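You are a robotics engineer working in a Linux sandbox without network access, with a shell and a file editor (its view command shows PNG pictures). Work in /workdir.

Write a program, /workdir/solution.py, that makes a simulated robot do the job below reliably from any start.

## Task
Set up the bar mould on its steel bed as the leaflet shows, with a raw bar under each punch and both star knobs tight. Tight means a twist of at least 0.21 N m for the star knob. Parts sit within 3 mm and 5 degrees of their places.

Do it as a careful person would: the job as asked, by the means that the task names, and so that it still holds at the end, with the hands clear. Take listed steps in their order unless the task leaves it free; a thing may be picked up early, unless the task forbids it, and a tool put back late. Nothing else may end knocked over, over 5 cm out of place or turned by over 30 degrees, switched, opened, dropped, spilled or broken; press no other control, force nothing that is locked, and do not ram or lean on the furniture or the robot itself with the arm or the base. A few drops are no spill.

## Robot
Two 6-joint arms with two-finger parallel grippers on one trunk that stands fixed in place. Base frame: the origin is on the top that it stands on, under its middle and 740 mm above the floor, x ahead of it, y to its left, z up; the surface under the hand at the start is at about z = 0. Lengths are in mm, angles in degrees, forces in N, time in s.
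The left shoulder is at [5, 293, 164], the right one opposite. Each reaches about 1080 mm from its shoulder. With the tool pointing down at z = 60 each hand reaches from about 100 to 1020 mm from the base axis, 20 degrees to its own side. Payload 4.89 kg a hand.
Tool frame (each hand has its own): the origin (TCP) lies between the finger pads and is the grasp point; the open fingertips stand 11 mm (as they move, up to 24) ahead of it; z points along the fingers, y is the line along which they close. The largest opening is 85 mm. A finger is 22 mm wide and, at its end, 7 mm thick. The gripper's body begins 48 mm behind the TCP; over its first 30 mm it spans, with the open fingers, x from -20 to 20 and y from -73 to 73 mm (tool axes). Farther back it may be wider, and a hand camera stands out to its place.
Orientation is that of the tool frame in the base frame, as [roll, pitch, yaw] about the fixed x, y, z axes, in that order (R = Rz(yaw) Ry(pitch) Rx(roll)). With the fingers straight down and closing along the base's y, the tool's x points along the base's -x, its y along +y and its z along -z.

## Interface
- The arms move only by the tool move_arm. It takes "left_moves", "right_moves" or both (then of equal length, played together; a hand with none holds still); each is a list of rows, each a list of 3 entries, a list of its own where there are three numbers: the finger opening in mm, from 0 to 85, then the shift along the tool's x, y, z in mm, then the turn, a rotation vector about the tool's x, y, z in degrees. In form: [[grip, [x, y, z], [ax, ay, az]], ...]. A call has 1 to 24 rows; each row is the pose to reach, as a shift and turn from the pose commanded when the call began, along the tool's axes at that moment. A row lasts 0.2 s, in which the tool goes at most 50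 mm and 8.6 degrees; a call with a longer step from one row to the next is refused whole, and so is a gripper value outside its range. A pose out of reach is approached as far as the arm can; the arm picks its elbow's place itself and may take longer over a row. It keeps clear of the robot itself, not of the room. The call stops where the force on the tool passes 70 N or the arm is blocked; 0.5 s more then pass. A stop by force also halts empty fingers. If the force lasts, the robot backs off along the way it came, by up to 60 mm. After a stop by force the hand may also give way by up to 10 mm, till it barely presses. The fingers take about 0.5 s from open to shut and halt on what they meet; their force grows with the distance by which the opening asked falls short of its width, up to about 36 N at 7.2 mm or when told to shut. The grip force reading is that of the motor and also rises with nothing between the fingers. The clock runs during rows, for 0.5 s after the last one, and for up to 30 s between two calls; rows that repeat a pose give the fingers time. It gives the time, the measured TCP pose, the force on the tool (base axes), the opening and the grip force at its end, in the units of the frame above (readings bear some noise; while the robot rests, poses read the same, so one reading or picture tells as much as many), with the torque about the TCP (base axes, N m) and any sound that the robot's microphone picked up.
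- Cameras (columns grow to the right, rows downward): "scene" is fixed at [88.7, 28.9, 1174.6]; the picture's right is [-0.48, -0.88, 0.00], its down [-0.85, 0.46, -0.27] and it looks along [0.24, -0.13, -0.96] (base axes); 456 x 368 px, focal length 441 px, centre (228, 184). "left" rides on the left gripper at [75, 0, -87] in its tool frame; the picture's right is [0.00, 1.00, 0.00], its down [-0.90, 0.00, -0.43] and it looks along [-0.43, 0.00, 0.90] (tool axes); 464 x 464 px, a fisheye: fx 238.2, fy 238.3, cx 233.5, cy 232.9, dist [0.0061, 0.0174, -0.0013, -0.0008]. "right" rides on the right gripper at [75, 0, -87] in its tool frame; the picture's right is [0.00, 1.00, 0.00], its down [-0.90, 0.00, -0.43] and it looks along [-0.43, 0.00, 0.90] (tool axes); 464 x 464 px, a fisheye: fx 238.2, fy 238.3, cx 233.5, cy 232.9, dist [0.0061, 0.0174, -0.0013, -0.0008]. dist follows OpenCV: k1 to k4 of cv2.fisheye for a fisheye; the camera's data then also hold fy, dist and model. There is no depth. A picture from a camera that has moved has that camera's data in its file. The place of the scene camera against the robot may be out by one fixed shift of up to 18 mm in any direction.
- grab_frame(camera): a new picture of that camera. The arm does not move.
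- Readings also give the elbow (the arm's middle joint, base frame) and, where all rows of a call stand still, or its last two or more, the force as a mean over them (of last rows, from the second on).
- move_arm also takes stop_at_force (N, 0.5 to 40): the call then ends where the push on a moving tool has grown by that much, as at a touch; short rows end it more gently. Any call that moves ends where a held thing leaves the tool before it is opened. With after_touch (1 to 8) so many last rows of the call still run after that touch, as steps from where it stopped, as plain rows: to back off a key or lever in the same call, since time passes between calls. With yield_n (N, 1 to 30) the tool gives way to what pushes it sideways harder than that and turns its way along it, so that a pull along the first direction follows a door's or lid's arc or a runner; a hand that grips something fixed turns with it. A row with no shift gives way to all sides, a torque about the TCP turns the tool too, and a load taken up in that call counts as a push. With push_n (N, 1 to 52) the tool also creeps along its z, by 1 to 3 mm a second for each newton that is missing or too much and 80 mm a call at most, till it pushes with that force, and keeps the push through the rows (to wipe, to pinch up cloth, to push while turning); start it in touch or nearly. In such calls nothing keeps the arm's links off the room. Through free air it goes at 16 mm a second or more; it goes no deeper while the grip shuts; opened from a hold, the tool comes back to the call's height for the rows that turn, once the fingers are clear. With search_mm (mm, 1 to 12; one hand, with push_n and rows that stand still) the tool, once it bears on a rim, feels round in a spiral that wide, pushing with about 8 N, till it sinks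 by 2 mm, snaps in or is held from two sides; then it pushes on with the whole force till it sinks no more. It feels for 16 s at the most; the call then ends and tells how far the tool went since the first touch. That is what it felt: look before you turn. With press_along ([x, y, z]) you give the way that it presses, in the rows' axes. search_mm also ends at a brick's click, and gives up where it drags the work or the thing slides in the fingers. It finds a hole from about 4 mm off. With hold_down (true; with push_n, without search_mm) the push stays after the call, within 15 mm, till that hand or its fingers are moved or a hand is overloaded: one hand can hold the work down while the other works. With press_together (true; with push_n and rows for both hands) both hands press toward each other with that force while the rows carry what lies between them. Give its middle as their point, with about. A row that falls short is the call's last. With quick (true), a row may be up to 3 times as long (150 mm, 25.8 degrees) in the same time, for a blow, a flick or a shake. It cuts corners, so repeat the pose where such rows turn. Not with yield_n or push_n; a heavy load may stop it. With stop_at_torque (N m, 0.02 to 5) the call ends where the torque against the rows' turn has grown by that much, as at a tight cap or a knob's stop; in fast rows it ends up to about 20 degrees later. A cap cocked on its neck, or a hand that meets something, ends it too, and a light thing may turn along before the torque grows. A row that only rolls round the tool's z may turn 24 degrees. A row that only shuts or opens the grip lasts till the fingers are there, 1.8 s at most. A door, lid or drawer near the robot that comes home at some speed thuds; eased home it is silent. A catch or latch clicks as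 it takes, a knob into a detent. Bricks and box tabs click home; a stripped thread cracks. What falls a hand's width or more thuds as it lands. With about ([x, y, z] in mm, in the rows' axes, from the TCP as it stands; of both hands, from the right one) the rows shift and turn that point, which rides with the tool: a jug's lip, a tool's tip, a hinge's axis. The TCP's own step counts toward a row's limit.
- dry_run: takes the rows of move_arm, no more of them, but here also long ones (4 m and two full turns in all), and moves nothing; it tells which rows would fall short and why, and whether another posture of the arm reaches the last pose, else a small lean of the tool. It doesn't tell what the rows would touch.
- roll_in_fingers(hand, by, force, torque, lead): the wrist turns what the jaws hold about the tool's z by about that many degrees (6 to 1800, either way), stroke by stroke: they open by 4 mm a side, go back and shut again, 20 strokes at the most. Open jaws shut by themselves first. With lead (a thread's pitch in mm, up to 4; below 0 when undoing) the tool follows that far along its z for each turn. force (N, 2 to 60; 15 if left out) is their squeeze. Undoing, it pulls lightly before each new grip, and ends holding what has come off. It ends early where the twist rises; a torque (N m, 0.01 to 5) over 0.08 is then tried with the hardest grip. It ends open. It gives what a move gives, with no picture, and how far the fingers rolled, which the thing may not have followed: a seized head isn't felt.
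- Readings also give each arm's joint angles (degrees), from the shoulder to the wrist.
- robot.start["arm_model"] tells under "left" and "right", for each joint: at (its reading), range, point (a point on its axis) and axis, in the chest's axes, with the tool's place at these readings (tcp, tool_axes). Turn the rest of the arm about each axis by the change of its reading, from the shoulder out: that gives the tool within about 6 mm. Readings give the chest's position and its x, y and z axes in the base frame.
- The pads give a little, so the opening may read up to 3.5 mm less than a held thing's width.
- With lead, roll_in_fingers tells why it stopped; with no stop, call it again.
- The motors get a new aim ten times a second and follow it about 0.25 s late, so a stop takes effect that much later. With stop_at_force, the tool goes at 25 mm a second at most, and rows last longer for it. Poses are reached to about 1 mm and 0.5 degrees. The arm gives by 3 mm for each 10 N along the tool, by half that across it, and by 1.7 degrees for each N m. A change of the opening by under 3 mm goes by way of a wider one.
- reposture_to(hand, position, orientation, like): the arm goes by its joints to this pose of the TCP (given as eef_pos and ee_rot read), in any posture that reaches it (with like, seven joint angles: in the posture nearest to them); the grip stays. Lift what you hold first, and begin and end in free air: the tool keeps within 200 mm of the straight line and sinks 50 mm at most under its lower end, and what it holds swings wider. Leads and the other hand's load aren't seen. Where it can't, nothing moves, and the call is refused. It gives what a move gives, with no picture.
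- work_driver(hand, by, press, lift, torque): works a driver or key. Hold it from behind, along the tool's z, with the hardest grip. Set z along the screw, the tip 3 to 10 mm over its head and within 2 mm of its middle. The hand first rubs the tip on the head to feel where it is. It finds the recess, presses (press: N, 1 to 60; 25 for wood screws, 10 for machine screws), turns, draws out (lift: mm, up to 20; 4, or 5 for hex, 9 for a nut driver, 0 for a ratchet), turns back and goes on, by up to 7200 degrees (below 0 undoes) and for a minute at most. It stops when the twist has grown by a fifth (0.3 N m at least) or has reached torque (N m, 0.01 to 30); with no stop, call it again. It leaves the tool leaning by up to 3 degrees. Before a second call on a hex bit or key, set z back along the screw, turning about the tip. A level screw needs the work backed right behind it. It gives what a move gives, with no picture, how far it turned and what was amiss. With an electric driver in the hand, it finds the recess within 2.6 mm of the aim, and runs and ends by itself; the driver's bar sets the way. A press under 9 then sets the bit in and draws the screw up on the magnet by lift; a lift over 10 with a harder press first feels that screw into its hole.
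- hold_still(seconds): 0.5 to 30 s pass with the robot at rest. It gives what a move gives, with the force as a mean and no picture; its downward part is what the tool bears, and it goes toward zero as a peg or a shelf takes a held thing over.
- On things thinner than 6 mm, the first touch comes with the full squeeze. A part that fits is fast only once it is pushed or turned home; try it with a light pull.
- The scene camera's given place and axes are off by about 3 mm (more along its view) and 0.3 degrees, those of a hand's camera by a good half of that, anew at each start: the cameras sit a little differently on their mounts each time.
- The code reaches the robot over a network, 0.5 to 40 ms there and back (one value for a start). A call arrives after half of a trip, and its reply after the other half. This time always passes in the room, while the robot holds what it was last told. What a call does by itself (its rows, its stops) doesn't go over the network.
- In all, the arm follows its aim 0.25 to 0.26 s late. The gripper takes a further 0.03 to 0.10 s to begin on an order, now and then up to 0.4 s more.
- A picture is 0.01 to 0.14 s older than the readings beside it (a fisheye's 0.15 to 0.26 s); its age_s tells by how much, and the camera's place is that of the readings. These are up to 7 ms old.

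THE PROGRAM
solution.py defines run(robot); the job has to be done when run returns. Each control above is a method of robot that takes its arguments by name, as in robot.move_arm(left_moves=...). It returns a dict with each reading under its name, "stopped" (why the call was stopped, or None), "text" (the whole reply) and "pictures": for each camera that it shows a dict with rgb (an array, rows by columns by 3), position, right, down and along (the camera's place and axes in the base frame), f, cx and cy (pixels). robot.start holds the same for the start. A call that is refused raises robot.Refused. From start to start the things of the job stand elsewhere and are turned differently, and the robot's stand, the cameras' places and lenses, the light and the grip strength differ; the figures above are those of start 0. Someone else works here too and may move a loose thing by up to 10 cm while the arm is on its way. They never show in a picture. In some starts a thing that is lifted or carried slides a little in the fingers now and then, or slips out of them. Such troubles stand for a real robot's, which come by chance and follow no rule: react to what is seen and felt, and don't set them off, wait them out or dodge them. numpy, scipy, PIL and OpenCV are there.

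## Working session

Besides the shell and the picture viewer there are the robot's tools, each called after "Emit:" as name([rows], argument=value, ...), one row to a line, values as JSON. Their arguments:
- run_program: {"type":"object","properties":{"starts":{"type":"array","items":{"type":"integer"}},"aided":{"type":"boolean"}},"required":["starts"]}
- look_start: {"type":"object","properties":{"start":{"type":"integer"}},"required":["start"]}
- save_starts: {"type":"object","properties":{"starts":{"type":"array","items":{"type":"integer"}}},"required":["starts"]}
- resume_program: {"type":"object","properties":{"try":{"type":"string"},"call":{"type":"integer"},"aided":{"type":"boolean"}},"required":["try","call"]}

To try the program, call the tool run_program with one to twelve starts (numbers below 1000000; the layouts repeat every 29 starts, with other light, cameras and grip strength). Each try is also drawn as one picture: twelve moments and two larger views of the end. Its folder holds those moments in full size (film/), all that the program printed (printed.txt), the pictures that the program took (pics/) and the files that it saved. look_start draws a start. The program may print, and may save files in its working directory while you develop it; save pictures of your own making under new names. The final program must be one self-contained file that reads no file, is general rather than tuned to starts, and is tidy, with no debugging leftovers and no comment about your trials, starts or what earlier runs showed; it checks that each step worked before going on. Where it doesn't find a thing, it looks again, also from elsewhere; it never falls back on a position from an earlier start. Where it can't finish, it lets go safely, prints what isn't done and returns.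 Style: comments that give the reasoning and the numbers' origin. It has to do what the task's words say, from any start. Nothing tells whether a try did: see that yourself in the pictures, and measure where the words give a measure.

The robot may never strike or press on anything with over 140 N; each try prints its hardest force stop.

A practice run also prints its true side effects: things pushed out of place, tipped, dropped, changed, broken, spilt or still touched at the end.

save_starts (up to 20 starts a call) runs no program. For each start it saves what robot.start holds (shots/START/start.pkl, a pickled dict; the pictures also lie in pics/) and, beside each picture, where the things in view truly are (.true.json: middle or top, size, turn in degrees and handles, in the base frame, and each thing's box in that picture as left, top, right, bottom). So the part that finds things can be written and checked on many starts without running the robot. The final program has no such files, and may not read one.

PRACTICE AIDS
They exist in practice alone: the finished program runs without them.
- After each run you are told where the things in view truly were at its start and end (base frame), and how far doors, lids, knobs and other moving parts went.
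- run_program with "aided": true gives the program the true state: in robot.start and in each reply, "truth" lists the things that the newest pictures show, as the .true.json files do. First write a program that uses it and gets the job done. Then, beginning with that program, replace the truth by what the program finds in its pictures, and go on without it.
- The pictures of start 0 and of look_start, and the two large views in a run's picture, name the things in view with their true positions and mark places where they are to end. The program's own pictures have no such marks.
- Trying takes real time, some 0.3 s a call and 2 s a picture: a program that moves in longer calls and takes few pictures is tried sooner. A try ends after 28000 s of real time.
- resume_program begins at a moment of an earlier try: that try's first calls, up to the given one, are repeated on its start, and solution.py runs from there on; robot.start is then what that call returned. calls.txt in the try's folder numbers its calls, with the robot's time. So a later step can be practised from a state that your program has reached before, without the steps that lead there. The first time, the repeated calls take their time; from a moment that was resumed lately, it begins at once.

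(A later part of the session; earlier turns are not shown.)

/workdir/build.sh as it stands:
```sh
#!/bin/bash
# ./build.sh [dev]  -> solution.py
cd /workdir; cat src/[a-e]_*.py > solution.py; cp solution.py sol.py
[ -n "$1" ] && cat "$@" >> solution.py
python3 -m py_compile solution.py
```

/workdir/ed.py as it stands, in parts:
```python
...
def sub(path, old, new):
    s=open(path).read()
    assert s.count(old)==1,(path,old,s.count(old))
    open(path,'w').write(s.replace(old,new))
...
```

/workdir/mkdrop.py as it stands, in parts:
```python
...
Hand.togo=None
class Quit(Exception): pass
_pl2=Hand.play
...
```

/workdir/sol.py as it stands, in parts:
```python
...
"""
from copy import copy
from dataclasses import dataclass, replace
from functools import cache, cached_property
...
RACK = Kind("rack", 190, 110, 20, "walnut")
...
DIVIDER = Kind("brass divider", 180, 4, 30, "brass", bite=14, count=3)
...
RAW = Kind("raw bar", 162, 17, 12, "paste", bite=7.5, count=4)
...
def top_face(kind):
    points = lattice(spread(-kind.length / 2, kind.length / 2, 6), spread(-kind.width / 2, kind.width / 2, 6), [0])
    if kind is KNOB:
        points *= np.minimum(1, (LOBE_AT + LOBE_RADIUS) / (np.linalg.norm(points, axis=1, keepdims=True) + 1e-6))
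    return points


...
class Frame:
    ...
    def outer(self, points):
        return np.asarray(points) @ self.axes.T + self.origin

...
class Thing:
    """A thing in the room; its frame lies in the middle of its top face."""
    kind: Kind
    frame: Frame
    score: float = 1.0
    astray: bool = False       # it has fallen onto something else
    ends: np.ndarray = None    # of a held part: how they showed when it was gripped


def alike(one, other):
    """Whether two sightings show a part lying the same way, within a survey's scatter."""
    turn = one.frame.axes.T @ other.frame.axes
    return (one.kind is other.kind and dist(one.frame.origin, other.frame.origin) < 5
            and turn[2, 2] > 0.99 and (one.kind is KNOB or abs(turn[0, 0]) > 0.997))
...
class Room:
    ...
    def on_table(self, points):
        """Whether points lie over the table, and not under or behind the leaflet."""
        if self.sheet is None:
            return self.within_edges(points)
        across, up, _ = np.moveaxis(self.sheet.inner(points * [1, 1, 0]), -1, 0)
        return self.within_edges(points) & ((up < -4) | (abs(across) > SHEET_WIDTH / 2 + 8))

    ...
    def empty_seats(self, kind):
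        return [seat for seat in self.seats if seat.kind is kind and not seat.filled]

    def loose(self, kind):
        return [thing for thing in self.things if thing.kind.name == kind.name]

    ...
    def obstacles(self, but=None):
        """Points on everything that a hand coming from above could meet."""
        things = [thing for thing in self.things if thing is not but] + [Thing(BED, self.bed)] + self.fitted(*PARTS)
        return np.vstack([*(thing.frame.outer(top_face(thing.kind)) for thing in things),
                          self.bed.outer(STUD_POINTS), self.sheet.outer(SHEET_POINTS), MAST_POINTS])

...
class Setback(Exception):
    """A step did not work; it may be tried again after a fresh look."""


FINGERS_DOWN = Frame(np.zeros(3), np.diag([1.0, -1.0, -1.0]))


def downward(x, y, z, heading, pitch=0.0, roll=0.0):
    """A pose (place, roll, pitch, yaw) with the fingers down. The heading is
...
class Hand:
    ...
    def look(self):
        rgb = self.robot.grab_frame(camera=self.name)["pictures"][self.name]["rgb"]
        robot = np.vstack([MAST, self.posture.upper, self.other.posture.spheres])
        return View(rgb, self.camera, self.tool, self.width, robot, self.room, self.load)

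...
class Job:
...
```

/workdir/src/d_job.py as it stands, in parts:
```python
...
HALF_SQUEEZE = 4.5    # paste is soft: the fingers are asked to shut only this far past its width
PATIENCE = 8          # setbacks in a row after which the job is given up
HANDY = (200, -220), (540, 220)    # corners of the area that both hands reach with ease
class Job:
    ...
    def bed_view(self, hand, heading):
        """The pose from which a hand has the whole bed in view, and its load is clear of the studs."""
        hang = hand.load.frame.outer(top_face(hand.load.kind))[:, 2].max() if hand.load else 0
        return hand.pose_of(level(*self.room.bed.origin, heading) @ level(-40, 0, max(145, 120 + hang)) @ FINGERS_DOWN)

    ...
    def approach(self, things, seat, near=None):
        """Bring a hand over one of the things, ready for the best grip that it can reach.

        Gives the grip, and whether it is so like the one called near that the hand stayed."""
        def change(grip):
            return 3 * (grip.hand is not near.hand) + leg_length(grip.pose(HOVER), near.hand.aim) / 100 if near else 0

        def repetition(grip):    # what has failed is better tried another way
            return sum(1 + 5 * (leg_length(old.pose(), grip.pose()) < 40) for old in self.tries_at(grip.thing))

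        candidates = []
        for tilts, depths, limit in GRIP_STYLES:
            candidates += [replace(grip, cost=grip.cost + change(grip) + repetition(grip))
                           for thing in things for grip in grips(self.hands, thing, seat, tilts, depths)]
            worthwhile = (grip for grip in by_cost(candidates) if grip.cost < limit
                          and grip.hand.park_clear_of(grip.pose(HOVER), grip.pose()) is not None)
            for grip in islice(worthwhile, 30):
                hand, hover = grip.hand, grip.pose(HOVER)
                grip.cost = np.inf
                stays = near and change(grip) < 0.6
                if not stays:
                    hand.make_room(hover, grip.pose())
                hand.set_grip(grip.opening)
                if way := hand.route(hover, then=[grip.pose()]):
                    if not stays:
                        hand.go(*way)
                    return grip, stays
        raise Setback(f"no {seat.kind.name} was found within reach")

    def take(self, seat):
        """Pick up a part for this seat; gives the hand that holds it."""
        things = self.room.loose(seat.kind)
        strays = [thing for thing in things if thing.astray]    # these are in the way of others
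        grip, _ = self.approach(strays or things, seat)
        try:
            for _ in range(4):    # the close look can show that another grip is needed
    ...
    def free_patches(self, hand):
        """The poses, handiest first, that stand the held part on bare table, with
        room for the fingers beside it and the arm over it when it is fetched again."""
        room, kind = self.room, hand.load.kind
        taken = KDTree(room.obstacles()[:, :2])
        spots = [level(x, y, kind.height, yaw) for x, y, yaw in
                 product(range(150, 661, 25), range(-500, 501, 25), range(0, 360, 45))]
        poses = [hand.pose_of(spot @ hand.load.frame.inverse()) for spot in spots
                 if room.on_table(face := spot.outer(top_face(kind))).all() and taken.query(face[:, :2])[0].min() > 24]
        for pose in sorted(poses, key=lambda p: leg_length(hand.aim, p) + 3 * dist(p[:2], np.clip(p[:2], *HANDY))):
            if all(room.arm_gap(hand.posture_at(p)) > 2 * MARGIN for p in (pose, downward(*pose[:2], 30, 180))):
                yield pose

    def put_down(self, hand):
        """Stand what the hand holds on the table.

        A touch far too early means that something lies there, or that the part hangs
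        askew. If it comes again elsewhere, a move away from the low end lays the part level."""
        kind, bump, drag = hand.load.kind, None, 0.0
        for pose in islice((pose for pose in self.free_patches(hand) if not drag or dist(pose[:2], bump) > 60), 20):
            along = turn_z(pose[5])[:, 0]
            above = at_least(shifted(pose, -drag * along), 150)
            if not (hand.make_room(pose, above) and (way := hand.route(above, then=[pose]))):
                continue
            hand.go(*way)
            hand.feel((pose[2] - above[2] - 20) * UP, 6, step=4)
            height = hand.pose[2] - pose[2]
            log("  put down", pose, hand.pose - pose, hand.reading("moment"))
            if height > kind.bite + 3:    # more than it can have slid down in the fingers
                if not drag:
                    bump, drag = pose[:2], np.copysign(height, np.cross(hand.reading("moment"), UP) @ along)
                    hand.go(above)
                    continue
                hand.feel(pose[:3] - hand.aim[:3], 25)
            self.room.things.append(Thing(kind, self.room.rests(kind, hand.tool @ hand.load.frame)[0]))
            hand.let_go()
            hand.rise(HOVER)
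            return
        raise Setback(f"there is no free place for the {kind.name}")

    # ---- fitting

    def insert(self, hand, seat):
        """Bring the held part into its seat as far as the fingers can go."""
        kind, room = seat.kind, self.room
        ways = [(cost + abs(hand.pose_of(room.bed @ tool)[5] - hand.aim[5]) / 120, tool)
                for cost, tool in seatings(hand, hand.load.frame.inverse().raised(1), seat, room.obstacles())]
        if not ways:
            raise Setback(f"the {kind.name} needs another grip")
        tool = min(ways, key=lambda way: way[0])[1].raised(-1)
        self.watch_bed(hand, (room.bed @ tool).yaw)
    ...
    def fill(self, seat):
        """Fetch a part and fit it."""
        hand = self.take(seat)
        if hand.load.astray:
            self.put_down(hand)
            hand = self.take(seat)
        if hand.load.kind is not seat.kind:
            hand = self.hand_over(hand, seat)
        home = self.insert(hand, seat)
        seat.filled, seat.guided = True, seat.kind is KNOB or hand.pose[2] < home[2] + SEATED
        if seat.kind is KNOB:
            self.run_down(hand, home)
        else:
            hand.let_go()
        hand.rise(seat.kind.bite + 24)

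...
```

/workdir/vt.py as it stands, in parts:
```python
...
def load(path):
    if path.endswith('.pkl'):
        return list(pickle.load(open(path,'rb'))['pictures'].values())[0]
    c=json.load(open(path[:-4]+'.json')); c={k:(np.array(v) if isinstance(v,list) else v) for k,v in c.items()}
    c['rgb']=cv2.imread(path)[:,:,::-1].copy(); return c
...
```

View /workdir/v/m.png

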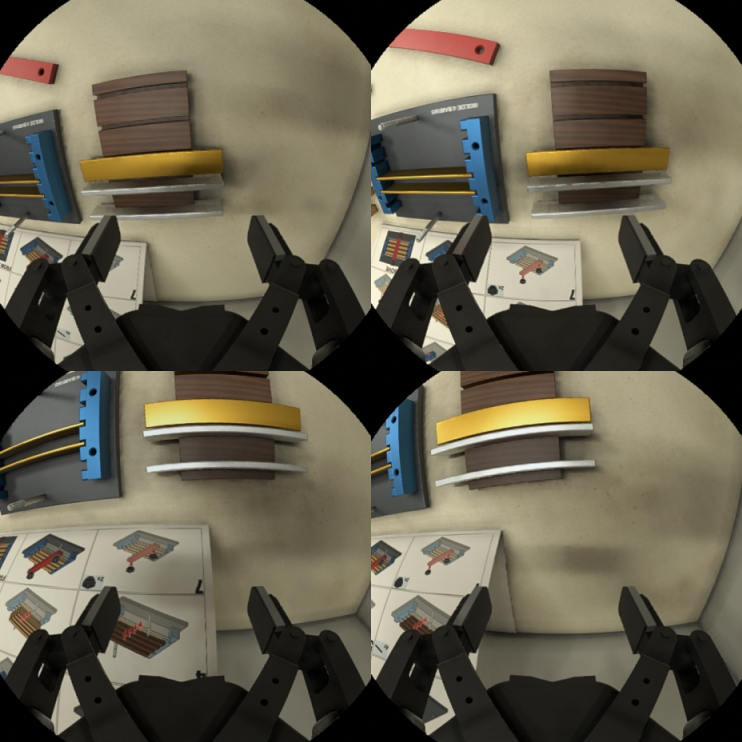

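```bash
cd /workdir && cat src/b_vision.py
```

```text
# ------------------------------------------------------------------- seeing

class Camera:
    """A hand's fisheye camera: its lens, and its mount in the tool frame."""

    def __init__(self, picture, tool):
        self.focal = np.array([picture["f"], picture["fy"]])
        self.centre = np.array([picture["cx"], picture["cy"]])
        self.bend = np.r_[picture["dist"][::-1], 1.0]
        axes = np.column_stack([picture[key] for key in ("right", "down", "along")])
        given = Frame(np.array(picture["position"]), Rotation.from_matrix(axes).as_matrix())
        self.given_mount = self.mount = tool.inverse() @ given
        self.shape = picture["rgb"].shape[:2]
        flat = (np.dstack(np.indices(self.shape)[::-1]) - self.centre) / self.focal
        radius = np.linalg.norm(flat, axis=2, keepdims=True) + 1e-9
        angle = radius
        for _ in range(8):
            angle = radius / np.polyval(self.bend, angle ** 2)
        self.rays = np.dstack([flat / radius * np.sin(angle), np.cos(angle)]).astype(np.float32)
        self.lit = np.pad(angle[3:-3, 3:-3, 0] < 1.0, 3)    # the picture is black beyond 60 degrees

    def project(self, points):
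        """Pixels of points given in the tool frame."""
        seen = self.mount.inner(points)
        radius = np.linalg.norm(seen[..., :2], axis=-1, keepdims=True) + 1e-9
        angle = np.arctan2(radius, seen[..., 2:])
        return self.centre + self.focal * seen[..., :2] * angle * np.polyval(self.bend, angle ** 2) / radius

    def past_fingers(self, opening, load):
        """The pixels that the gripper itself and its load leave free."""
        gap, tip = opening / 2, fingertip(opening)
        pad = lattice((-11.5, 11.5), (gap - 0.3, gap + 14), (tip - 42, tip - 20, tip + 1))
        links = np.vstack([lattice((-20, 20), (gap + 1, gap + 16), [tip - 37]),
                           lattice((-15, 15), [gap + 37], [tip - 44]),
                           lattice((-20, 20), (6, 78), (-70, -100))])
        body = lattice((-20, 20, 60), (-40, 0, 40), (-100,)), lattice((-20, 20), (-40, 0, 40), (-47,))
        solids = [pad, pad * [1, -1, 1], links, links * [1, -1, 1], np.vstack(body)]
        if load:
            solids.append(load.frame.outer(top_face(load.kind) * [1.03, 1.2, 1]))
        free = self.lit.astype(np.uint8)
        for solid in solids:
            cv2.fillConvexPoly(free, cv2.convexHull(self.project(solid).round().astype(np.int32)), 0)
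        return free > 0


def ramp(value, zero, one):
    return np.clip((value - zero) / (one - zero), 0, 1)


def sample(image, pixels, mode=cv2.INTER_LINEAR):
    """The image at an array of pixels (rows by columns by 2); 0 outside it."""
    return cv2.remap(image, np.ascontiguousarray(pixels, np.float32), None, mode)


# Weights on (R, G, B), in table colours, that make a part stand out from what
# is around it. They sum to 0 where they can, so that shadows leave no edge.
# Of two sets the lesser counts: steel is bluer than the table, paler than a block.
CONTRAST = {"blue": [(-1, 0, 1)], "brass": [(1, 0, -1)], "wood": [(1, 0, -1)], "paste": [(1, -0.5, -0.5)],
            "red": [(1, -1, 0)], "steel": [(-1.5, 0, 2), (2.4, 0, -1)], "dark": [(-0.5, -0.3, 0)]}


class View:
    """One picture of a hand camera, with where the tool stood."""

    def __init__(self, rgb, camera, tool, opening, spheres, room, load=None):
        self.camera, self.tool, self.opening, self.load = camera, tool, opening, load
        self.spheres, self.room = spheres, room
        self.rgb = rgb.astype(np.float32) + 4    # keeps ratios calm in black

    @property
    def eye(self):
        return self.tool @ self.camera.mount

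    def project(self, points):
        return self.camera.project(self.tool.inner(points))

    def at(self, image, points):
        """An image's values where these points of the room show in it."""
        return sample(image, self.project(points)[None])[0]

    @cached_property
    def clear(self):
        """1 at the pixels where the robot is not in the way, else 0."""
        free = self.camera.past_fingers(self.opening, self.load)
        for centre, radius in zip(self.eye.inner(self.spheres[:, :3]), self.spheres[:, 3]):
            tangent = np.sqrt(max(centre @ centre - radius ** 2, 1.0))
            free &= self.camera.rays @ centre.astype(np.float32) < tangent
        return free.astype(np.float32)

    def without(self, things):
        """The same view with these things masked out."""
        view = copy(self)
        view.clear = self.clear.copy()
        for thing in things:
            kind = thing.kind
            top = top_face(replace(kind, length=kind.length + 4, width=kind.width + 3))
            pixels = self.project(thing.frame.outer(np.vstack([top, top - kind.height * UP])))
            cv2.fillConvexPoly(view.clear, cv2.convexHull(pixels.round().astype(np.int32)), 0)
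        return view

    def behind_leaflet(self, points):
        if self.room.sheet is None:
            return np.zeros(points.shape[:-1], bool)
        eye, far = self.room.sheet.inner(self.eye.origin), self.room.sheet.inner(points)
        across, up, _ = np.moveaxis(eye + (far - eye) * eye[2] / (eye[2] - far[..., 2:] + 1e-6), -1, 0)
        return (eye[2] * far[..., 2] < 0) & (abs(across) < SHEET_WIDTH / 2 + 6) & (up < SHEET_LENGTH + 10)

    @cached_property
    def balanced(self):
        """The picture in units of the table's colour: that takes out light and cast."""
        rays = self.camera.rays[::3, ::3] @ self.eye.axes.T
        floor = self.eye.origin - rays * self.eye.origin[2] / np.minimum(rays[..., 2:], -0.01)
        free = self.clear[::3, ::3] > 0
        table = free & self.room.on_table(floor) & ~self.behind_leaflet(floor)
        pixels = self.rgb[::3, ::3][table if table.sum() > 100 else free]
        return self.rgb / np.median(pixels[pixels[:, 2] >= np.percentile(pixels[:, 2], 70)], axis=0)

    @cached_property
    def tones(self):
        logs = np.log(self.balanced)
        light, red, blue = logs[..., 1], logs[..., 0] - logs[..., 1], logs[..., 2] - logs[..., 1]
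        return light, red, blue, np.degrees(np.arctan2(red, -blue)), np.hypot(red, blue)

    def likeness(self, colour):
        """How well each pixel fits a colour, from 0 to 1.

        The bounds lie between the materials' measured log ratios (R/G, B/G): wood
        (.16, -.2), paste (.37, -.3), brass (.2, -.5), steel and paper (-.05, .13)."""
        light, red, blue, hue, strength = self.tones
        grey = ramp(blue - red, 0.04, 0.11) * ramp(strength, 0.4, 0.3)
        return {
            "blue": lambda: ramp(blue - red, 0.45, 0.7),
            "red": lambda: ramp(red, 0.25, 0.4) * ramp(hue, 68, 80),
            "brass": lambda: ramp(strength, 0.15, 0.3) * ramp(hue, 35, 29) * ramp(hue, -10, 0),
            "wood": lambda: ramp(strength, 0.09, 0.16) * ramp(hue, 26, 32) * ramp(hue, 60, 50)
            * ramp(strength - 0.25 * light, 0.58, 0.48),
            "paste": lambda: ramp(strength, 0.24, 0.36) * ramp(hue, 39, 45) * ramp(hue, 72, 62),
            "walnut": lambda: ramp(hue, 55, 65) * ramp(hue, 170, 150) * ramp(light, -0.3, -0.5)
            * ramp(strength, 0.45, 0.35),
            "dark": lambda: ramp(light - 2 * (blue - red), -0.35, -0.6) * ramp(strength, 0.4, 0.3)
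            * ramp(red, 0.08, 0.02) * np.maximum(grey, ramp(light, -0.8, -1.1)),
            "black": lambda: ramp(light, -0.4, -2.4),    # tells a knob from the bed
            "steel": lambda: grey * ramp(light, -1.0, -0.7) * ramp(red, 0.04, 0.0),
            "table": lambda: ramp(strength, 0.065, 0.03) * ramp(light, -0.9, -0.7),
        }[colour]().astype(np.float32)

    def contrast(self, colour):
        contrast = (self.balanced @ np.array(CONTRAST[colour], np.float32).T).min(axis=2)
        return contrast if colour == "dark" else np.maximum(contrast, -0.05)    # opposite colours make no edges


def floor_grid(area, height, cell, spare=0):
    """Points on a level plane; the area is (x from, x to, y from, y to)."""
    x, y = np.mgrid[area[0]:area[1] + spare:cell, area[2]:area[3] + spare:cell]
    return np.dstack([x, y, np.full(x.shape, float(height))])


def lay_flat(views, colour, area, height, cell):
    """The views' mean likeness to a colour, laid onto a level plane."""
    coarse = floor_grid(area, height, 4 * cell, 4 * cell)    # the geometry is smooth
    refine = np.dstack(np.indices(floor_grid(area, height, cell).shape[:2])[::-1]) / 4
    votes = weights = np.float32(0)
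    for view in views:
        way = view.eye.origin - coarse
        distance = np.linalg.norm(way, axis=2)
        worth = (way[..., 2] / distance) ** 4 * 300 / distance * ~view.behind_leaflet(coarse)    # steep and near
        if height:    # the floor and the walls beyond the table are grey like steel
            worth *= view.room.within_edges(coarse - way * height / way[..., 2:])
        pixels = sample(view.project(coarse).astype(np.float32), refine)
        weight = sample(view.clear, pixels) * sample(worth.astype(np.float32), refine)
        votes, weights = votes + weight * sample(view.likeness(colour), pixels), weights + weight
    return votes / (weights + 0.004)


def find_corner(views):
    """Where the table meets the room's walls, ahead (x) and on the left (y)."""
    xs, ys, cell = (300, 900), (270, 780), 3
    bare = lay_flat(views, "table", xs + ys, 0, cell)
    inside = (680 - xs[0]) // cell, (500 - ys[0]) // cell    # the table is at least this large
    corner, profiles = [], (bare[:, :inside[1]].mean(axis=1), bare[:inside[0]].mean(axis=0))
    for profile, first, start in zip(profiles, inside, (xs, ys)):
        fall = (profile[:-2] - profile[2:])[first:]
        corner.append(start[0] + cell * (first + fall.argmax() + 1))
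    return np.array(corner)


def find_leaflet(views):
    """The sheet's frame: origin mid of its lower edge, y up its slope.

    It is the patch of its width that is not table, with bare table in front of
    it and on both sides."""
    area, cell = (400, 860, -500, 500), 4
    bare = lay_flat(views, "table", area, 0, cell)
    half, depths = SHEET_WIDTH / 2, spread(0, 80, cell)
    parts = ((-1.0, lattice(depths, spread(-half, half, cell), [0])),
             (0.5, lattice((-12, -8, -4), spread(-half, half, cell), [0])),
             (0.5, lattice(depths, (-half - 8, -half - 4, half + 4, half + 8), [0])))
    yaws, middle, scores = np.arange(-9, 9.1, 1.5), 64, []
    for yaw in yaws:
        mask = np.zeros((2 * middle + 1,) * 2, np.float32)
        for weight, points in parts:
            rows, columns, _ = np.rint(points @ turn_z(yaw).T / cell).astype(int).T + middle
            np.add.at(mask, (rows, columns), weight / len(points))
        scores.append(cv2.filter2D(bare, -1, mask, borderType=cv2.BORDER_CONSTANT))
    turn, *place = np.unravel_index(np.argmax(scores), np.shape(scores))
    front = level(*floor_grid(area, 0, cell)[tuple(place)], yaws[turn] - 90)
    return front.nudged([0, -2, 0, SHEET_LEAN, 0, 0]) if np.max(scores) > 0.3 else None


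def footprint(kind):
    """Sample points of a kind's top face, and of a band round it."""
    if kind is KNOB:
        ring = np.array([turn_z(angle)[:, 0] for angle in range(0, 360, 15)])
        return np.vstack([7 * ring, 13 * ring]), 21 * ring
    x, y = kind.length / 2, kind.width / 2
    face = lattice(spread(1.5 - x, x - 1.5, x / 12), np.linspace(1.5 - y, y - 1.5, 2 if y < 5 else 4), [0])
    if kind is BED:    # the mould covers its middle
        face = lattice(spread(3 - x, x - 3, x / 12), (3 - y, 20 - y, y - 20, y - 3), [0])
    beside = lattice(spread(-x, x, x / 12), (-y - 4, y + 4), [0])
    return face, np.vstack([beside, lattice((-x - 4, x + 4), np.linspace(1.5 - y, y - 1.5, 3 + int(y / 6)), [0])])


def search(views, kind, height, area, least=0.45, cell=2.0, colour=None):
    """Things of a kind with their tops at that height, the likeliest first.

    On the plane of the tops all views agree on a top face; their mean is matched
    with the kind's footprint at each place and turn."""
    chart = lay_flat(views, colour or kind.colour, area, height, cell)
    if kind is RACK:    # its plates cut it into stripes
        chart = cv2.morphologyEx(chart, cv2.MORPH_CLOSE, np.ones((11, 11)))
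    points = floor_grid(area, height, cell)
    covered = int(0.8 * kind.width / cell) if kind is BED else 3    # the mould stands on its middle
    tried = (cv2.dilate(chart, np.ones((covered, covered))) > least) & views[0].room.on_table(points)
    rim = int(np.hypot(kind.length, kind.width) / 2 / cell) + 6
    chart, centres, points = np.pad(chart, rim), np.flatnonzero(np.pad(tried, rim)), points[tried]
    yaws = [0] if kind is KNOB else np.arange(0, 180, 2)
    face, band = footprint(kind)

    def mean(samples, yaw):
        rows, columns, _ = np.rint(samples @ turn_z(yaw).T / cell).astype(int).T
        return chart.take(centres + (rows * chart.shape[1] + columns)[:, None]).mean(axis=0)

    scores = np.array([mean(face, yaw) - mean(band, yaw) for yaw in yaws])
    best, found = scores.max(axis=0), []
    while best.max(initial=0) > least and len(found) < kind.count + 4:
        at = best.argmax()
        found.append(Thing(kind, level(*points[at], yaws[scores[:, at].argmax()]), float(best[at])))
        near = abs(found[-1].frame.inner(points))
        best[(near[:, 0] < 0.75 * kind.length) & (near[:, 1] < kind.width + 8)] = 0
    return found


def edge_depth(kind, beyond):
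    """How far below the top a side's silhouette lies, for an eye that far beyond the side.

    Where a side's face shows, that is its lower edge; but steel mirrors the
    table, so that only its top stands out."""
    return kind.height if beyond > 0 and kind.colour != "steel" else 0.0


def outline(kind, eye):
    """Points on a kind's silhouette seen from eye (in its own frame), with
    their outward directions and the number of the side that each is on."""
    points, normals, sides = [], [], []
    if kind is KNOB:
        for lobe, angle in product(range(5), np.arange(-40, 41, 10)):
            normal = turn_z(72 * lobe + angle)[:, 0]
            point = LOBE_AT * turn_z(72 * lobe)[:, 0] + LOBE_RADIUS * normal - 2 * UP
            if (eye - point) @ normal < 0.05 * eye[2]:
                points.append(point), normals.append(normal), sides.append(0)
        return np.array(points), np.array(normals), np.array(sides)
    halves = (kind.length / 2, kind.width / 2)
    for side in range(4):
        normal, along, _ = turn_z(90 * side).T
        out, half = halves[side % 2], halves[1 - side % 2]
        depth = edge_depth(kind, eye @ normal - out)
        for place in spread(-half + min(2.5, half / 2), half - min(2.5, half / 2), min(3, half / 4)):
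            slotted = kind is BLOCK and side == 1 and min(abs(place - np.r_[DIVIDER_SLOTS, WALL_SLOTS])) < 7
            if not slotted:
                points.append(out * normal + place * along - depth * UP)
                normals.append(normal), sides.append(side)
    return np.array(points), np.array(normals), np.array(sides)


@dataclass
class Edges:
    """Where a thing's outline points were found in a view."""
    view: View
    points: np.ndarray    # in the thing's frame
    sides: np.ndarray
    pixels: np.ndarray
    normals: np.ndarray    # in the picture
    sharp: np.ndarray      # whether there was an edge at all

    @property
    def trust(self):
        """Lower edges count less: they blend into their shadow."""
        return np.where(self.points[:, 2] < -3, 0.3, 1.0)

    def misses(self, frame):
        return ((self.view.project(frame.outer(self.points)) - self.pixels) * self.normals).sum(axis=1)


def find_edges(view, kind, frame, reach):
    """Look up to reach pixels across the expected outline for the part's edge."""
    points, normals, sides = outline(kind, frame.inner(view.eye.origin))
    pixels = view.project(frame.outer(points))
    along = view.project(frame.outer(points + 0.5 * np.cross(UP, normals))) - pixels
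    along /= np.linalg.norm(along, axis=1, keepdims=True)
    outward = along[:, ::-1] * [-1, 1]
    steps = np.arange(-reach - 1, reach + 1.1, 0.25)
    lines = pixels[:, None] + steps[:, None] * outward[:, None]
    contrast = view.contrast(kind.colour)
    profile = np.mean([sample(contrast, lines + k * along[:, None], cv2.INTER_CUBIC) for k in (-1, 0, 1)], axis=0)
    if kind in PARTS:    # an end's face may lie in the shade, so the foot of the fall counts there
        low, high = profile.min(axis=1, keepdims=True), profile.max(axis=1, keepdims=True)
        faces = (sides % 2 == 0) & (points[:, 2] == -kind.height)
        profile[faces] = np.minimum(profile, low + 0.4 * (high - low))[faces]
    free = sample(view.clear, lines) > 0.99
    fall = (profile[:, :-8] - profile[:, 8:]) * (free[:, :-8] & free[:, 8:])    # over two pixels
    steps = steps[4:-4]
    peak = np.clip((fall * (1 - 0.5 * (steps / reach) ** 2)).argmax(axis=1), 2, len(steps) - 3)
    around = peak[:, None] + np.arange(-2, 3)
    top = np.take_along_axis(fall, around, axis=1)
    curve = np.minimum(top[:, 0] - 2 * top[:, 2] + top[:, 4], -1e-6)
    offset = steps[peak] + 0.5 * np.clip((top[:, 0] - top[:, 4]) / (2 * curve), -1, 1)
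    middle = free.shape[1] // 2
    keep = free[:, middle - 6:middle + 7].all(axis=1)
    if kind is BED:    # the end blocks stand on its edges and hide them
        keep &= sample(view.likeness("blue"), lines).max(axis=1) < 0.5
    return Edges(view, points[keep], sides[keep], (pixels + offset[:, None] * outward)[keep],
                 outward[keep], top[keep, 2] > 0.03)


def end_places(view, kind, frame):
    """How far a long part's two ends show from where they should, along its x
    (nan for an end that is out of sight or shows its face).

    An end is the first sharp change of hue on the way out along the middle line.
    Gloss makes brightness count less, and a chamfer doubles the edge within 2.4 mm."""
    step = 0.2
    steps, places = np.arange(-8, 14, step), []    # the clamp's holes begin 12 mm from its ends
    tones = np.dstack(view.tones[:3]) * np.float32([0.5 if kind.colour == "steel" else 0.2, 1, 1])
    for end in (1, -1):
        face = edge_depth(kind, end * frame.inner(view.eye.origin)[0] - kind.length / 2 - 3)
        lines = frame.outer(lattice(end * (kind.length / 2 + steps), np.arange(-1, 2) * min(kind.width / 6, 2), [0]))
        pixel = len(steps) / dist(*view.project(lines[[1, -2]]))
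        lit = view.at(view.camera.lit.astype(np.float32), lines[1::3]) > 0.99
        profile = view.at(tones, lines).reshape(-1, 3, 3).mean(axis=1)
        change = lit * pixel * np.linalg.norm(gaussian_filter1d(profile, 0.7 * pixel, axis=0, order=1), axis=1)
        peaks, _ = find_peaks(change, height=max(0.03, 0.3 * change.max()), distance=round(2.4 / step))
        hidden = view.load and view.tool.inner(lines[0])[0] < -80    # behind the gripper's links
        places.append(np.nan if face or hidden or not lit[steps < 4].all() else end * steps[np.r_[peaks, -1][0]])
    return np.array(places)


def lobe_turn(view, frame):
    """The knob's frame, turned so that its x points at a lobe."""
    angles = np.radians(np.arange(0, 360, 5))
    ring = np.column_stack([np.cos(angles), np.sin(angles), 0 * angles])
    dark = view.at(view.contrast("dark"), frame.outer(15.7 * ring - 3 * UP))
    return frame @ level(0, 0, 0, np.degrees(np.angle(dark @ np.exp(5j * angles))) / 5)


def slot_side(view, frame):
    """The block's frame, turned so that its y points to the slotted side."""
    gaps = np.vstack([lattice(np.r_[DIVIDER_SLOTS, WALL_SLOTS], (6, 8, 10), [0]),
                      lattice((-PIN_Y - 1, 1 - PIN_Y, PIN_Y - 1, PIN_Y + 1), (-HOLE_BACK - 1, 1 - HOLE_BACK), [0])])
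    both = [frame, frame @ level(0, 0, 0, 180)]
    return min(both, key=lambda side: view.at(view.contrast("blue"), side.outer(gaps)).mean())


def coverage(view, kind, frame):
    """How much of a part's top, where it is in view, has the part's colour."""
    line = lattice(spread(4 - kind.length / 2, kind.length / 2 - 4, 4), [0], [0])
    points = frame.outer(footprint(kind)[0] if kind is KNOB else line)
    clear = view.at(view.clear, points)
    return clear @ view.at(view.likeness(kind.colour), points) / (clear.sum() + 1)


ON_TABLE = (8, 8, 0.01, 0.01, 0.01, 8)    # how unsure a frame is: shifts, turns


def fit(views, kind, frame, doubt=ON_TABLE, reaches=(8, 4, 2)):
    """Refine a thing's frame from its edges. Gives the frame and, for each of
    its four sides, the share of points that fit (nan for a side out of view)."""
    change = np.zeros(6)
    for reach in reaches:
        edges = [find_edges(view, kind, frame.nudged(change), reach) for view in views]

        def misses(change):
            moved = frame.nudged(change)
            return np.concatenate([(e.trust * e.misses(moved))[e.sharp] for e in edges] + [0.5 * change / doubt])

        change = least_squares(misses, change, loss="soft_l1", f_scale=0.3, x_scale=doubt).x
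    frame = frame.nudged(change)
    good = np.concatenate([e.sharp & (abs(e.misses(frame)) < 1.3) for e in edges])
    sides = np.concatenate([e.sides for e in edges])
    return frame, np.array([good[sides == k].mean() if (sides == k).sum() > 1 else np.nan for k in range(4)])


def agreement(views, kind, frame):
    """How closely the views' edges lie on a thing's outline, from 0 to 1."""
    edges = [find_edges(view, kind, frame, 3) for view in views]
    hits = np.concatenate([e.sharp * np.exp(-2 * e.misses(frame) ** 2) for e in edges])
    return hits.sum() / (len(hits) + 5)


def shapes(kind):
    """A part upright and on its side. A raw bar is too round to tell by eye; the fingers will tell."""
    return [kind] if kind in (RAW, KNOB) else [kind, FALLEN[kind]]


def by_score(things):
    return sorted(things, key=lambda thing: -thing.score)


def find_parts(views, kind, room):
    """The parts of a kind that rest on the table or in the rack, the likeliest first."""
    planes = [(shape, shape.height) for shape in shapes(kind)] + [(kind, kind.height + RACK_FLOOR)] * (kind in PLATES)
    hints = [hint for shape, top in planes for hint in search(views, shape, top, room.area, least=0.4)]
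    found = []
    for hint in by_score(hints):
        if all(dist(hint.frame.origin[:2], thing.frame.origin[:2]) > 25 for thing in found):
            near = nearest(views, hint.frame)
            things = [Thing(shape, fit(near, shape, room.rests(shape, hint.frame)[-1], reaches=(5, 2))[0])
                      for shape in shapes(kind)]
            for thing in things:
                thing.score = (hint.score + agreement(near, thing.kind, thing.frame)) / 2
                thing.score -= 0.05 * (thing.kind is not kind)    # parts mostly stand upright
            found.append(by_score(things)[0])
    return by_score(found)


def fill_scores(views, charts, kind, poses):
    """For many poses of a long part at once: the share of it that has its colour
    in the views' charts, less the same share of a band round its silhouette."""
    face, band = footprint(kind)
    body = np.vstack([face, face[::2] * [1, 0, 0] - kind.height / 2 * UP])
    outward = np.sign(band) * (abs(band) > (kind.length / 2, kind.width / 2, 1))
    axes = Rotation.from_euler("xyz", poses[:, 3:], degrees=True).as_matrix()
    votes = weights = 0
    for view, chart in zip(views, charts):
        eye = (view.eye.origin - poses[:, None, :3]) @ axes
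        depth = kind.height * (((eye - band) * outward).sum(axis=2, keepdims=True) > 0)
        points = np.hstack([np.broadcast_to(body, (len(poses), *body.shape)), band - depth * UP])
        pixels = view.project(points @ axes.transpose(0, 2, 1) + poses[:, None, :3])
        weight = sample(view.clear, pixels)
        votes, weights = votes + weight * sample(chart, pixels), weights + weight
    share = votes / (weights + 0.3)
    return share[:, :len(body)].mean(axis=1) - 0.7 * share[:, len(body):].mean(axis=1)


def home_in(views, kind, frame):
    """A long part at whatever height and slope near a frame: poses are scattered
    round the best ones so far, ever more narrowly.

    A roll about its length is left out. Views from above hardly show it, the pads
    square it up anyway, and a rolled grip would lever a plate that stands in a slot."""
    charts, chance = [view.likeness(kind.colour) for view in views], np.random.default_rng(0)
    best, scatter = np.array([[*frame.origin, 0, 0, frame.yaw]] * 25), np.array([12, 12, 14, 0, 12, 6])
    for step in range(14):
        poses = np.vstack([best, np.tile(best, (12, 1)) + 0.8 ** step * scatter * chance.normal(size=(300, 6))])
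        on_table = kind.height + kind.length / 2 * abs(np.sin(np.radians(poses[:, 4])))    # it can't lie lower
        poses[:, 2] = np.maximum(poses[:, 2], on_table - 2)
        scores = fill_scores(views, charts, kind, poses)
        best = poses[np.argsort(-scores)[:len(best)]]
    return Thing(kind, pose_frame(best[0]), scores.max())


def nearest(views, frame, count=5):
    return sorted(views, key=lambda view: dist(view.eye.origin, frame.origin))[:count]


def find_stray(views, kind, room):
    """Roughly where a dropped part lies, at any height up to the mould's top."""
    hints = [hint for shape in shapes(kind) for floor in range(0, 61, 12)
             for hint in search(views, shape, floor + shape.height, room.area, least=0.15)[:2]]
    found = [home_in(nearest(views, hint.frame), hint.kind, hint.frame) for hint in by_score(hints)[:4]]
    log("  stray", [(h.frame.origin.round().tolist(), round(h.frame.yaw), h.kind.width, round(float(h.score), 2)) for h in by_score(hints)[:4] + found])
    return by_score(found)[0] if found else None


def locate(views, kind, frame):
    """How a dropped part lies, from views on all its sides."""
    things = [home_in(views, shape, frame) for shape in shapes(kind)]
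    for thing in things:
        log("  locate", thing.kind.width, thing.frame.origin, Rotation.from_matrix(thing.frame.axes).as_euler("xyz", degrees=True), thing.score)
        thing.frame, _ = fit(views, thing.kind, thing.frame, (2, 2, 2, 0.001, 2, 2), (4, 3, 2))
        thing.score = (thing.score + agreement(views, thing.kind, thing.frame)) / 2
        log("     fit", thing.kind.width, thing.frame.origin, Rotation.from_matrix(thing.frame.axes).as_euler("xyz", degrees=True), thing.score)
    return by_score(things)[0]


def find_knobs_on_mould(views, room):
    """Knobs that stand on the bed or on a fitted part, the likeliest first.

    Shadows are as black there, but fit less than a third of the lobed outline."""
    x, y, _ = room.bed.origin
    area = x - 150, x + 150, y - 150, y + 150
    floors = {BED.height, *(round(thing.frame.origin[2]) for thing in room.fitted(BLOCK, PUNCH, CLAMP))}
    knobs = [knob for floor in floors for knob in search(views, KNOB, floor + KNOB.height, area, 0.1, colour="black")
             if room.over_bed(knob)]
    for knob in knobs:
        for _ in range(2):    # the lobes show better once it is centred
            knob.frame, _ = fit(views, KNOB, lobe_turn(nearest(views, knob.frame)[0], knob.frame))
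        knob.score, knob.astray = agreement(views, KNOB, knob.frame), True
    log("  knobs", [(*k.frame.origin.round().tolist(), round(float(k.score), 2)) for k in by_score(knobs)[:2]])
    return [knob for knob in by_score(knobs) if knob.score > 0.35]


def measure(view, kind, frame, doubt=ON_TABLE):
    """A thing as one close view shows it near a frame; its score is 0 if it isn't there."""
    frame, good = fit([view], kind, lobe_turn(view, frame) if kind is KNOB else frame, doubt, (12, 4, 2))
    if kind is KNOB:
        frame, good = fit([view], kind, lobe_turn(view, frame), doubt)
    else:    # its ends are short and may be ragged, so they get more leeway
        ends = ramp(abs(end_places(view, kind, frame)), 6, 2)
        good[::2] = np.where(np.isnan(good[::2] + ends), good[::2], ends)
    there = np.nanmax([*good[::2], 0]) > 0.5 and coverage(view, kind, frame) > 0.4
    log("  sight", kind.name, frame.origin, frame.yaw, good, coverage(view, kind, frame), agreement([view], kind, frame))
    return Thing(kind, slot_side(view, frame) if kind is BLOCK else frame, np.nanmean(good) if there else 0)


def calibrate(views, bed):
    """Find the bed's frame and the cameras' true mounts together.

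    A mount's error turns with the hand and the bed does not, so views from
    all sides tell them apart. The priors are the mounts' stated errors."""
    cameras = list({id(view.camera): view.camera for view in views}.values())
    doubt = np.r_[ON_TABLE, np.tile([2, 2, 2, 0.2, 0.2, 0.2], len(cameras))]

    def apply(change):
        for camera, part in zip(cameras, change[6:].reshape(-1, 6)):
            camera.mount = camera.given_mount.nudged(part)
        return bed.nudged(change[:6])

    change = np.zeros(len(doubt))
    for reach in (8, 4, 2):
        edges = [find_edges(view, BED, apply(change), reach) for view in views]

        def misses(change):
            moved = apply(change)
            return np.concatenate([e.misses(moved)[e.sharp & (e.trust == 1)] for e in edges] + [0.5 * change / doubt])

        change = least_squares(misses, change, loss="soft_l1", f_scale=0.3, x_scale=doubt).x
    return apply(change)
```

```bash
cd /workdir && cat off.py off2.py fake.py ed.py mkres.py; cat lg.sh f.sh
```

```text
from sol import *
import sol, pickle, glob, json, time
np.set_printoptions(precision=2, suppress=True, linewidth=250)
sol.log=print
def loadrun(run):
    run=sorted(glob.glob(f'runs/{run}*'))[0]
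    ms=[];f=open(run+'/views.pkl','rb')
    while True:
        try: ms.append(pickle.load(f))
        except EOFError: break
    fs=sorted((f for f in glob.glob(run+'/pics/*.png') if '/000_' not in f and 'scene' not in f),key=lambda f:int(f.split('/')[-1].split('_')[0]))
    if int(run.split('/')[-1][:3])>21: fs=fs[len(fs)-len(ms):]
    room=Room(); cams={}; V=[]
    if ms[-1]['bed'] is not None: room.bed=level(*ms[-1]['bed'])
    for m,f in zip(ms,fs):
        assert m['h'] in f,f
        rgb=cv2.imread(f)[:,:,::-1].copy(); tool=pose_frame(m['pose'])
        if m['h'] not in cams:
            c=json.load(open(f[:-4]+'.json')); c['rgb']=rgb; cams[m['h']]=Camera(c,tool)
        cams[m['h']].mount=Frame(*m['mount'])
        v=View(rgb,cams[m['h']],tool,min(m['width'],85),m['spheres'],room); v.file=f; V.append(v)
    room.corner,room.sheet=find_corner(V[:8]),find_leaflet(V[:8])
    return room,V
def show(V,idx,n=4,s=1):
    import vt; vt.mont([cv2.imread(V[i].file) for i in idx],n,s=s)
from off import *
def loadfinal(run, ref):
    room,V0=loadrun(ref); cams={('left' if 'left' in v.file else 'right'):v.camera for v in V0}
    fs=sorted(glob.glob(f'runs/{run}/pics/*.png'),key=lambda f:int(f.split('/')[-1].split('_')[0])); V=[]
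    for n,f in enumerate(fs):
        if 'scene' in f: V.append(None); continue
        h='left' if 'left' in f else 'right'; c=json.load(open(f[:-4]+'.json'))
        F=Frame(np.array(c['position']),Rotation.from_matrix(np.column_stack([c[k] for k in('right','down','along')])).as_matrix())
        tool=F@cams[h].given_mount.inverse(); s=SIDE[h]
        sp=np.vstack([MAST,Posture(s,tool).upper,Posture(-s,pose_frame(downward(430,-300*s,520,180))).spheres])
        v=View(cv2.imread(f)[:,:,::-1].copy(),cams[h],tool,85,sp,room); v.file=f; v.n=n; V.append(v)
    return room,V
def P(t): return (t.kind.width,*t.frame.origin.round(1).tolist(),*Rotation.from_matrix(t.frame.axes).as_euler('xyz',degrees=True).round().tolist(),round(float(t.score),2))
from off import *
class FakeRobot:
    class Refused(Exception): pass
    def dry_run(self,**k): return {'text':''}
def fakejob(room,V):
    job=Job.__new__(Job); job.robot=FakeRobot(); job.room=room; job.tried=[]; job.upset=False; rd={}
    job.hands=[]
    for n in SIDE:
        h=Hand.__new__(Hand); h.name,h.side,h.robot,h.readings,h.room=n,SIDE[n],job.robot,rd,room
        h.load=None; h.grip=85; h.parks=[downward(430, 300 * h.side, 520, 180), downward(150, 10 * h.side, 650, 180)]
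        def play(poses,h=h,**o):
            h.aim=np.array(poses[-1],float); rd[h.name+'_eef_pos']=h.aim[:3]; rd[h.name+'_ee_rot']=h.aim[3:]; rd[h.name+'_width']=h.load.kind.width if h.load else h.grip; rd['stopped']=None
        h.play=play; h.aim_samples=1; play([h.parks[0]]); job.hands.append(h)
    job.hands[0].other,job.hands[1].other=job.hands[::-1]
    return job
A,B,C,D='src/a_model.py','src/b_vision.py','src/c_motion.py','src/d_job.py'
def sub(path, old, new):
    s=open(path).read()
    assert s.count(old)==1,(path,old,s.count(old))
    open(path,'w').write(s.replace(old,new))
def block(path, start, end, new):
    s=open(path).read()
    assert s.count(start)==1,(start,s.count(start))
    i=s.index(start); j=s.index(end,i) if end else len(s)
    open(path,'w').write(s[:i]+new+s[j:])
from fake import *
sol.log=lambda *a:None
room,V=loadrun('033_start31'); room.bed=level(391,27,14,room.bed.yaw+1)
ms=[];f=open('runs/033_start31/views.pkl','rb')
for i in range(36): ms.append(pickle.load(f))
room.bed=level(*ms[35]['bed'])
job=fakejob(room,V); job.find_strays=lambda *a:None; job.take_stock(V[:8])
things=[(t.kind.name,*t.frame.origin.tolist(),float(t.frame.yaw)) for t in room.things if t.kind.name!='end block']
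f=open('runs/033_start31/ends.pkl','rb')
while (e:=pickle.load(f))['n']!=33: pass
fr=V[33].tool.inverse()@Frame(*e['frame'])
F=lambda f:f'Frame(np.array({f.origin.tolist()}),np.array({f.axes.tolist()}))'
open('res.py','w').write(f'''
def run(robot):
    job=Job(robot); room=job.room; job.calibrated=True
    room.bed={F(room.bed)}; room.sheet={F(room.sheet)}; room.corner=np.array({room.corner.tolist()})
    K={{k.name:k for k in (*PARTS,RACK)}}
    room.things=[Thing(K[t[0]],level(*t[1:])) for t in {things}]
    job.hands[0].camera.mount={F(V[0].camera.mount)}; job.hands[1].camera.mount={F(V[4].camera.mount)}
    room.seats[0].filled=room.seats[0].checked=True
    h=job.hands[1]; h.grip=0.0; h.load=Thing(BLOCK,{F(fr)},ends=np.array([-1.6,np.nan]))
    try: job.insert(h,room.seats[1])
    except Setback as t: log('SETBACK',t)
    job.tighten=lambda:setattr(job,'tight',True)
    job.survey(1); job.fill(room.seats[1]); room.seats[1].guided=False; job.check(room.seats[1])
    job.fill(room.seats[2]); room.seats[2].guided=False; job.check(room.seats[2])
''')
#!/bin/bash
for R in /workdir/runs/$1*; do echo -n "${R##*/}: "
grep -E "SEAT|slide|SETB|MOVED|!!|SLIP|nudge|AGAIN|no way|pull|twist|put down|FOUND|HANDOVER" $R/log.txt | sed -E 's/<[0-9]+>//g; s/SEAT (end |brass |side |star )?([a-z]).*/|\2/; s/ +/ /g; s/ slide \[ ?-?0\.[0-6]? .*//; s/ slide \[ ?([-0-9.a-z]+).*/ \1/; s/SETBACK the/ !/; s/pull \[.* ([-0-9.]+) ?\]/p\1/; s/twist /t/; s/put down.*/putdown/; s/np.float64//g' | cut -c1-150 | tr -d '\n'; echo; grep -A30 Traceback $R/printed.txt | tail -4 | cut -c1-200; done
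#!/bin/bash
# ./f.sh run pattern before after
sed -E 's/<([0-9]+)>(<[0-9]+>)*<([0-9]+)>/<\1-\3>/g' runs/$1/log.txt | grep -v -E "stock|stray|locate|  fit|   stop |  screw" | grep -B$3 -A$4 -E "$2" | cut -c1-${5:-170}
```

```bash
cd /workdir && cp -r src src_043 && cat > /tmp/e1.py <<'EOF'
from ed import *
sub(A,'''    ends: np.ndarray = None    # of a held part: how they showed when it was gripped

''','''    ends: np.ndarray = None    # of a held part: how they showed when it was gripped

    @property
    def face(self):
        return self.frame.outer(top_face(self.kind))

''')
sub(C,'''        return np.vstack([*(thing.frame.outer(top_face(thing.kind)) for thing in things),
''','''        return np.vstack([*(thing.face for thing in things),
''')
sub(D,'''        hang = hand.load.frame.outer(top_face(hand.load.kind))[:, 2].max() if hand.load else 0
''','''        hang = hand.load.face[:, 2].max() if hand.load else 0
''')
sub(C,'''    """A step did not work; it may be tried again after a fresh look."""

''','''    """A step did not work; it may be tried again after a fresh look."""


class NoGrip(Setback):
    """No hand can get at the part that is wanted."""

''')
sub(C,'''        return [seat for seat in self.seats if seat.kind is kind and not seat.filled]
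''','''        return [seat for seat in self.seats if seat.kind.name == kind.name and not seat.filled]
''')
sub(D,'''        raise Setback(f"no {seat.kind.name} was found within reach")

    def take(self, seat):
        """Pick up a part for this seat; gives the hand that holds it."""
        things = self.room.loose(seat.kind)
        strays = [thing for thing in things if thing.astray]    # these are in the way of others
        grip, _ = self.approach(strays or things, seat)
''','''        raise NoGrip(f"no {seat.kind.name} was found within reach")

    def choices(self, seat):
        """The loose parts for a seat; one that has fallen onto others has to go first."""
        things = self.room.loose(seat.kind)
        return [thing for thing in things if thing.astray] or things

    def take(self, things, seat):
        """Pick up one of these parts for this seat; gives the hand that holds it."""
        grip, _ = self.approach(things, seat)
''')
sub(D,'''        raise Setback(f"there is no free place for the {kind.name}")
''','''        raise Setback(f"there is no free place for the {kind.name}")

    def unblock(self, things):
        """Set aside the loose part that lies closest to these, if it leaves no room for the fingers."""
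        neighbours = [(cdist(thing.face[:, :2], other.face[:, :2]).min(), other) for thing in things
                      for other in self.room.things if other is not thing and other.kind is not RACK]
        for gap, other in sorted(neighbours, key=lambda neighbour: neighbour[0]):
            if gap < FINGER_ROOM and (seats := self.room.empty_seats(other.kind)):
                with suppress(NoGrip):
                    self.put_down(self.take([other], seats[0]))
                    return
''')
sub(D,'''        hand = self.take(seat)
        if hand.load.astray:
            self.put_down(hand)
            hand = self.take(seat)
''','''        try:
            hand = self.take(self.choices(seat), seat)
        except NoGrip:
            self.unblock(self.choices(seat))
            hand = self.take(self.choices(seat), seat)
        if hand.load.astray:
            self.put_down(hand)
            hand = self.take(self.choices(seat), seat)
''')
sub(D,'''                 if room.on_table(face := spot.outer(top_face(kind))).all() and taken.query(face[:, :2])[0].min() > 24]
''','''                 if room.on_table(face := Thing(kind, spot).face).all()
                 and taken.query(face[:, :2])[0].min() > FINGER_ROOM]
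''')
sub(D,'''PATIENCE = 8 ''','''FINGER_ROOM = 24.0    # beside a part: a finger's 13 mm, its play and the scatter of a sighting
PATIENCE = 8 ''')
sub(A,'''from copy import copy
''','''from contextlib import suppress
from copy import copy
''')
EOF
python3 /tmp/e1.py 2>&1 | tail -3 || true; PYTHONPATH=. python3 -c "print(open('src/d_job.py').read().count('unblock'))"; grep -n "SLIP\|SEAT" runs/043_start19/log.txt | cut -c1-100 | head -20; awk '$0 ~ /left the tool/ || 1' runs/043_start19/calls.txt | sed -n 1,5p; grep -n " 37[0-9]\.\| 38[0-9]\." runs/043_start19/calls.txt | cut -c1-120 | head -30
```

```text
2
10:SEAT end block 74.10 67 14
17:   SLIP 34 -> [230. 244. 108.] 2.30 stopped in row 8 (
33:SEAT end block 157.10 133 32
46:SEAT end block 198.50 164 33
59:SEAT brass divider 230.90 187 34
74:SEAT brass divider 267.00 216 37
88:SEAT brass divider 297.20 240 39
97:   SLIP 48 -> [423. 221. 117.] 2.00 stopped in row 8 (
112:SEAT brass divider 363.10 296 55
121:   SLIP 49 -> [420. 252. 122.] 2.50 stopped in row 8 (
136:SEAT brass divider 497.70 395 81
151:SEAT brass divider 607.30 481 105
166:SEAT brass divider 719.80 574 130
181:SEAT brass divider 829.80 655 155
196:SEAT brass divider 940.20 749 178
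211:SEAT brass divider 1049.70 833 202
213:SEAT DONE 1049.70 835
1 0.0 s grab_frame
2 0.1 s grab_frame
3 3.1 s move_arm
4 5.8 s move_arm
5 8.4 s move_arm
258:258 371.8 s move_arm
259:259 371.8 s grab_frame
260:260 372.6 s dry_run
261:261 374.7 s move_arm
262:262 375.6 s move_arm
263:263 376.5 s move_arm
264:264 377.5 s move_arm
265:265 378.8 s move_arm
266:266 380.1 s move_arm
267:267 380.1 s grab_frame
268:268 382.6 s move_arm
269:269 383.7 s move_arm
270:270 383.8 s dry_run
271:271 388.1 s move_arm
272:272 389.8 s move_arm
```

```bash
cd /workdir && cat > res2.py <<'EOF'

_ts=Job.take_stock
def _t(self,views):
    if not self.room.seats[0].filled:
        for s in self.room.seats[:4]: s.filled=s.checked=True
        _fs=self.find_strays; self.find_strays=lambda *a:None
        _ts(self,views); self.find_strays=_fs
        self.room.things=[t for t in self.room.things if t.kind.name!=DIVIDER.name]
    _ts(self,views)
Job.take_stock=_t
class Quit(BaseException): pass
_fill=Job.fill
def _fl(self,seat):
    if seat.kind is RAW: raise Quit()
    _fill(self,seat)
Job.fill=_fl
_run=run
def run(robot):
    try: _run(robot)
    except Quit: pass
EOF
sed -i 's/class Quit(Exception)/class Quit(BaseException)/' mkdrop.py; ./build.sh dev.py res2.py && echo ok
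```

```text
ok
```

Emit:
resume_program(try="043_start19", call=269)

```text
start 19: the program ran to its end; ended at 748 s after 246 calls; force stops 0; side effects: none; picture: runs/044_start19/film.png
truly, at the start (base frame, mm): steel mould bed middle [445.0, -3.0, 41.0], turned -90.0 degrees; slotted end block middle [222.0, 257.0, 15.0], turned -148.0 degrees; slotted end block middle [86.0, 134.0, 15.0], turned -178.0 degrees; brass divider middle [345.0, 231.0, 23.0], turned -86.0 degrees; brass divider middle [383.0, 234.0, 23.0], turned -86.0 degrees; brass divider middle [421.0, 236.0, 23.0], turned -86.0 degrees; thick side wall middle [459.0, 239.0, 23.0], turned -86.0 degrees; thick side wall middle [497.0, 241.0, 23.0], turned -86.0 degrees; raw paste bar middle [201.0, -291.0, 6.0], turned -90.0 degrees; wooden punch middle [120.0, -174.0, 16.0], turned -74.0 degrees; raw paste bar middle [237.0, -385.0, 6.0], turned -88.0 degrees; wooden punch middle [426.0, -222.0, 16.0], turned -105.0 degrees; raw paste bar middle [308.0, -196.0, 6.0], turned -87.0 degrees; wooden punch middle [490.0, -262.0, 16.0], turned -87.0 degrees; raw paste bar middle [368.0, -218.0, 6.0], turned -92.0 degrees; wooden punch middle [533.0, -275.0, 16.0], turned -86.0 degrees
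truly, at the end (base frame, mm): steel mould bed middle [445.0, -3.0, 41.0], turned -90.0 degrees; slotted end block middle [446.0, -98.0, 29.0], turned -90.0 degrees; slotted end block middle [444.0, 92.0, 29.0], turned 91.0 degrees; brass divider middle [468.0, -4.0, 29.0], turned -90.0 degrees; brass divider middle [445.0, -4.0, 29.0], turned -90.0 degrees; brass divider middle [422.0, -3.0, 29.0], turned -90.0 degrees; thick side wall middle [492.0, -3.0, 29.0], turned -90.0 degrees; thick side wall middle [398.0, -3.0, 29.0], turned -90.0 degrees; raw paste bar middle [201.0, -291.0, 6.0], turned -90.0 degrees; wooden punch middle [120.0, -174.0, 16.0], turned -74.0 degrees; raw paste bar middle [237.0, -385.0, 6.0], turned -88.0 degrees; wooden punch middle [426.0, -222.0, 16.0], turned -105.0 degrees; raw paste bar middle [308.0, -196.0, 6.0], turned -87.0 degrees; wooden punch middle [490.0, -262.0, 16.0], turned -87.0 degrees; raw paste bar middle [368.0, -218.0, 6.0], turned -92.0 degrees; wooden punch middle [533.0, -275.0, 16.0], turned -86.0 degrees
Setback: the brass divider slipped out of the fingers
```

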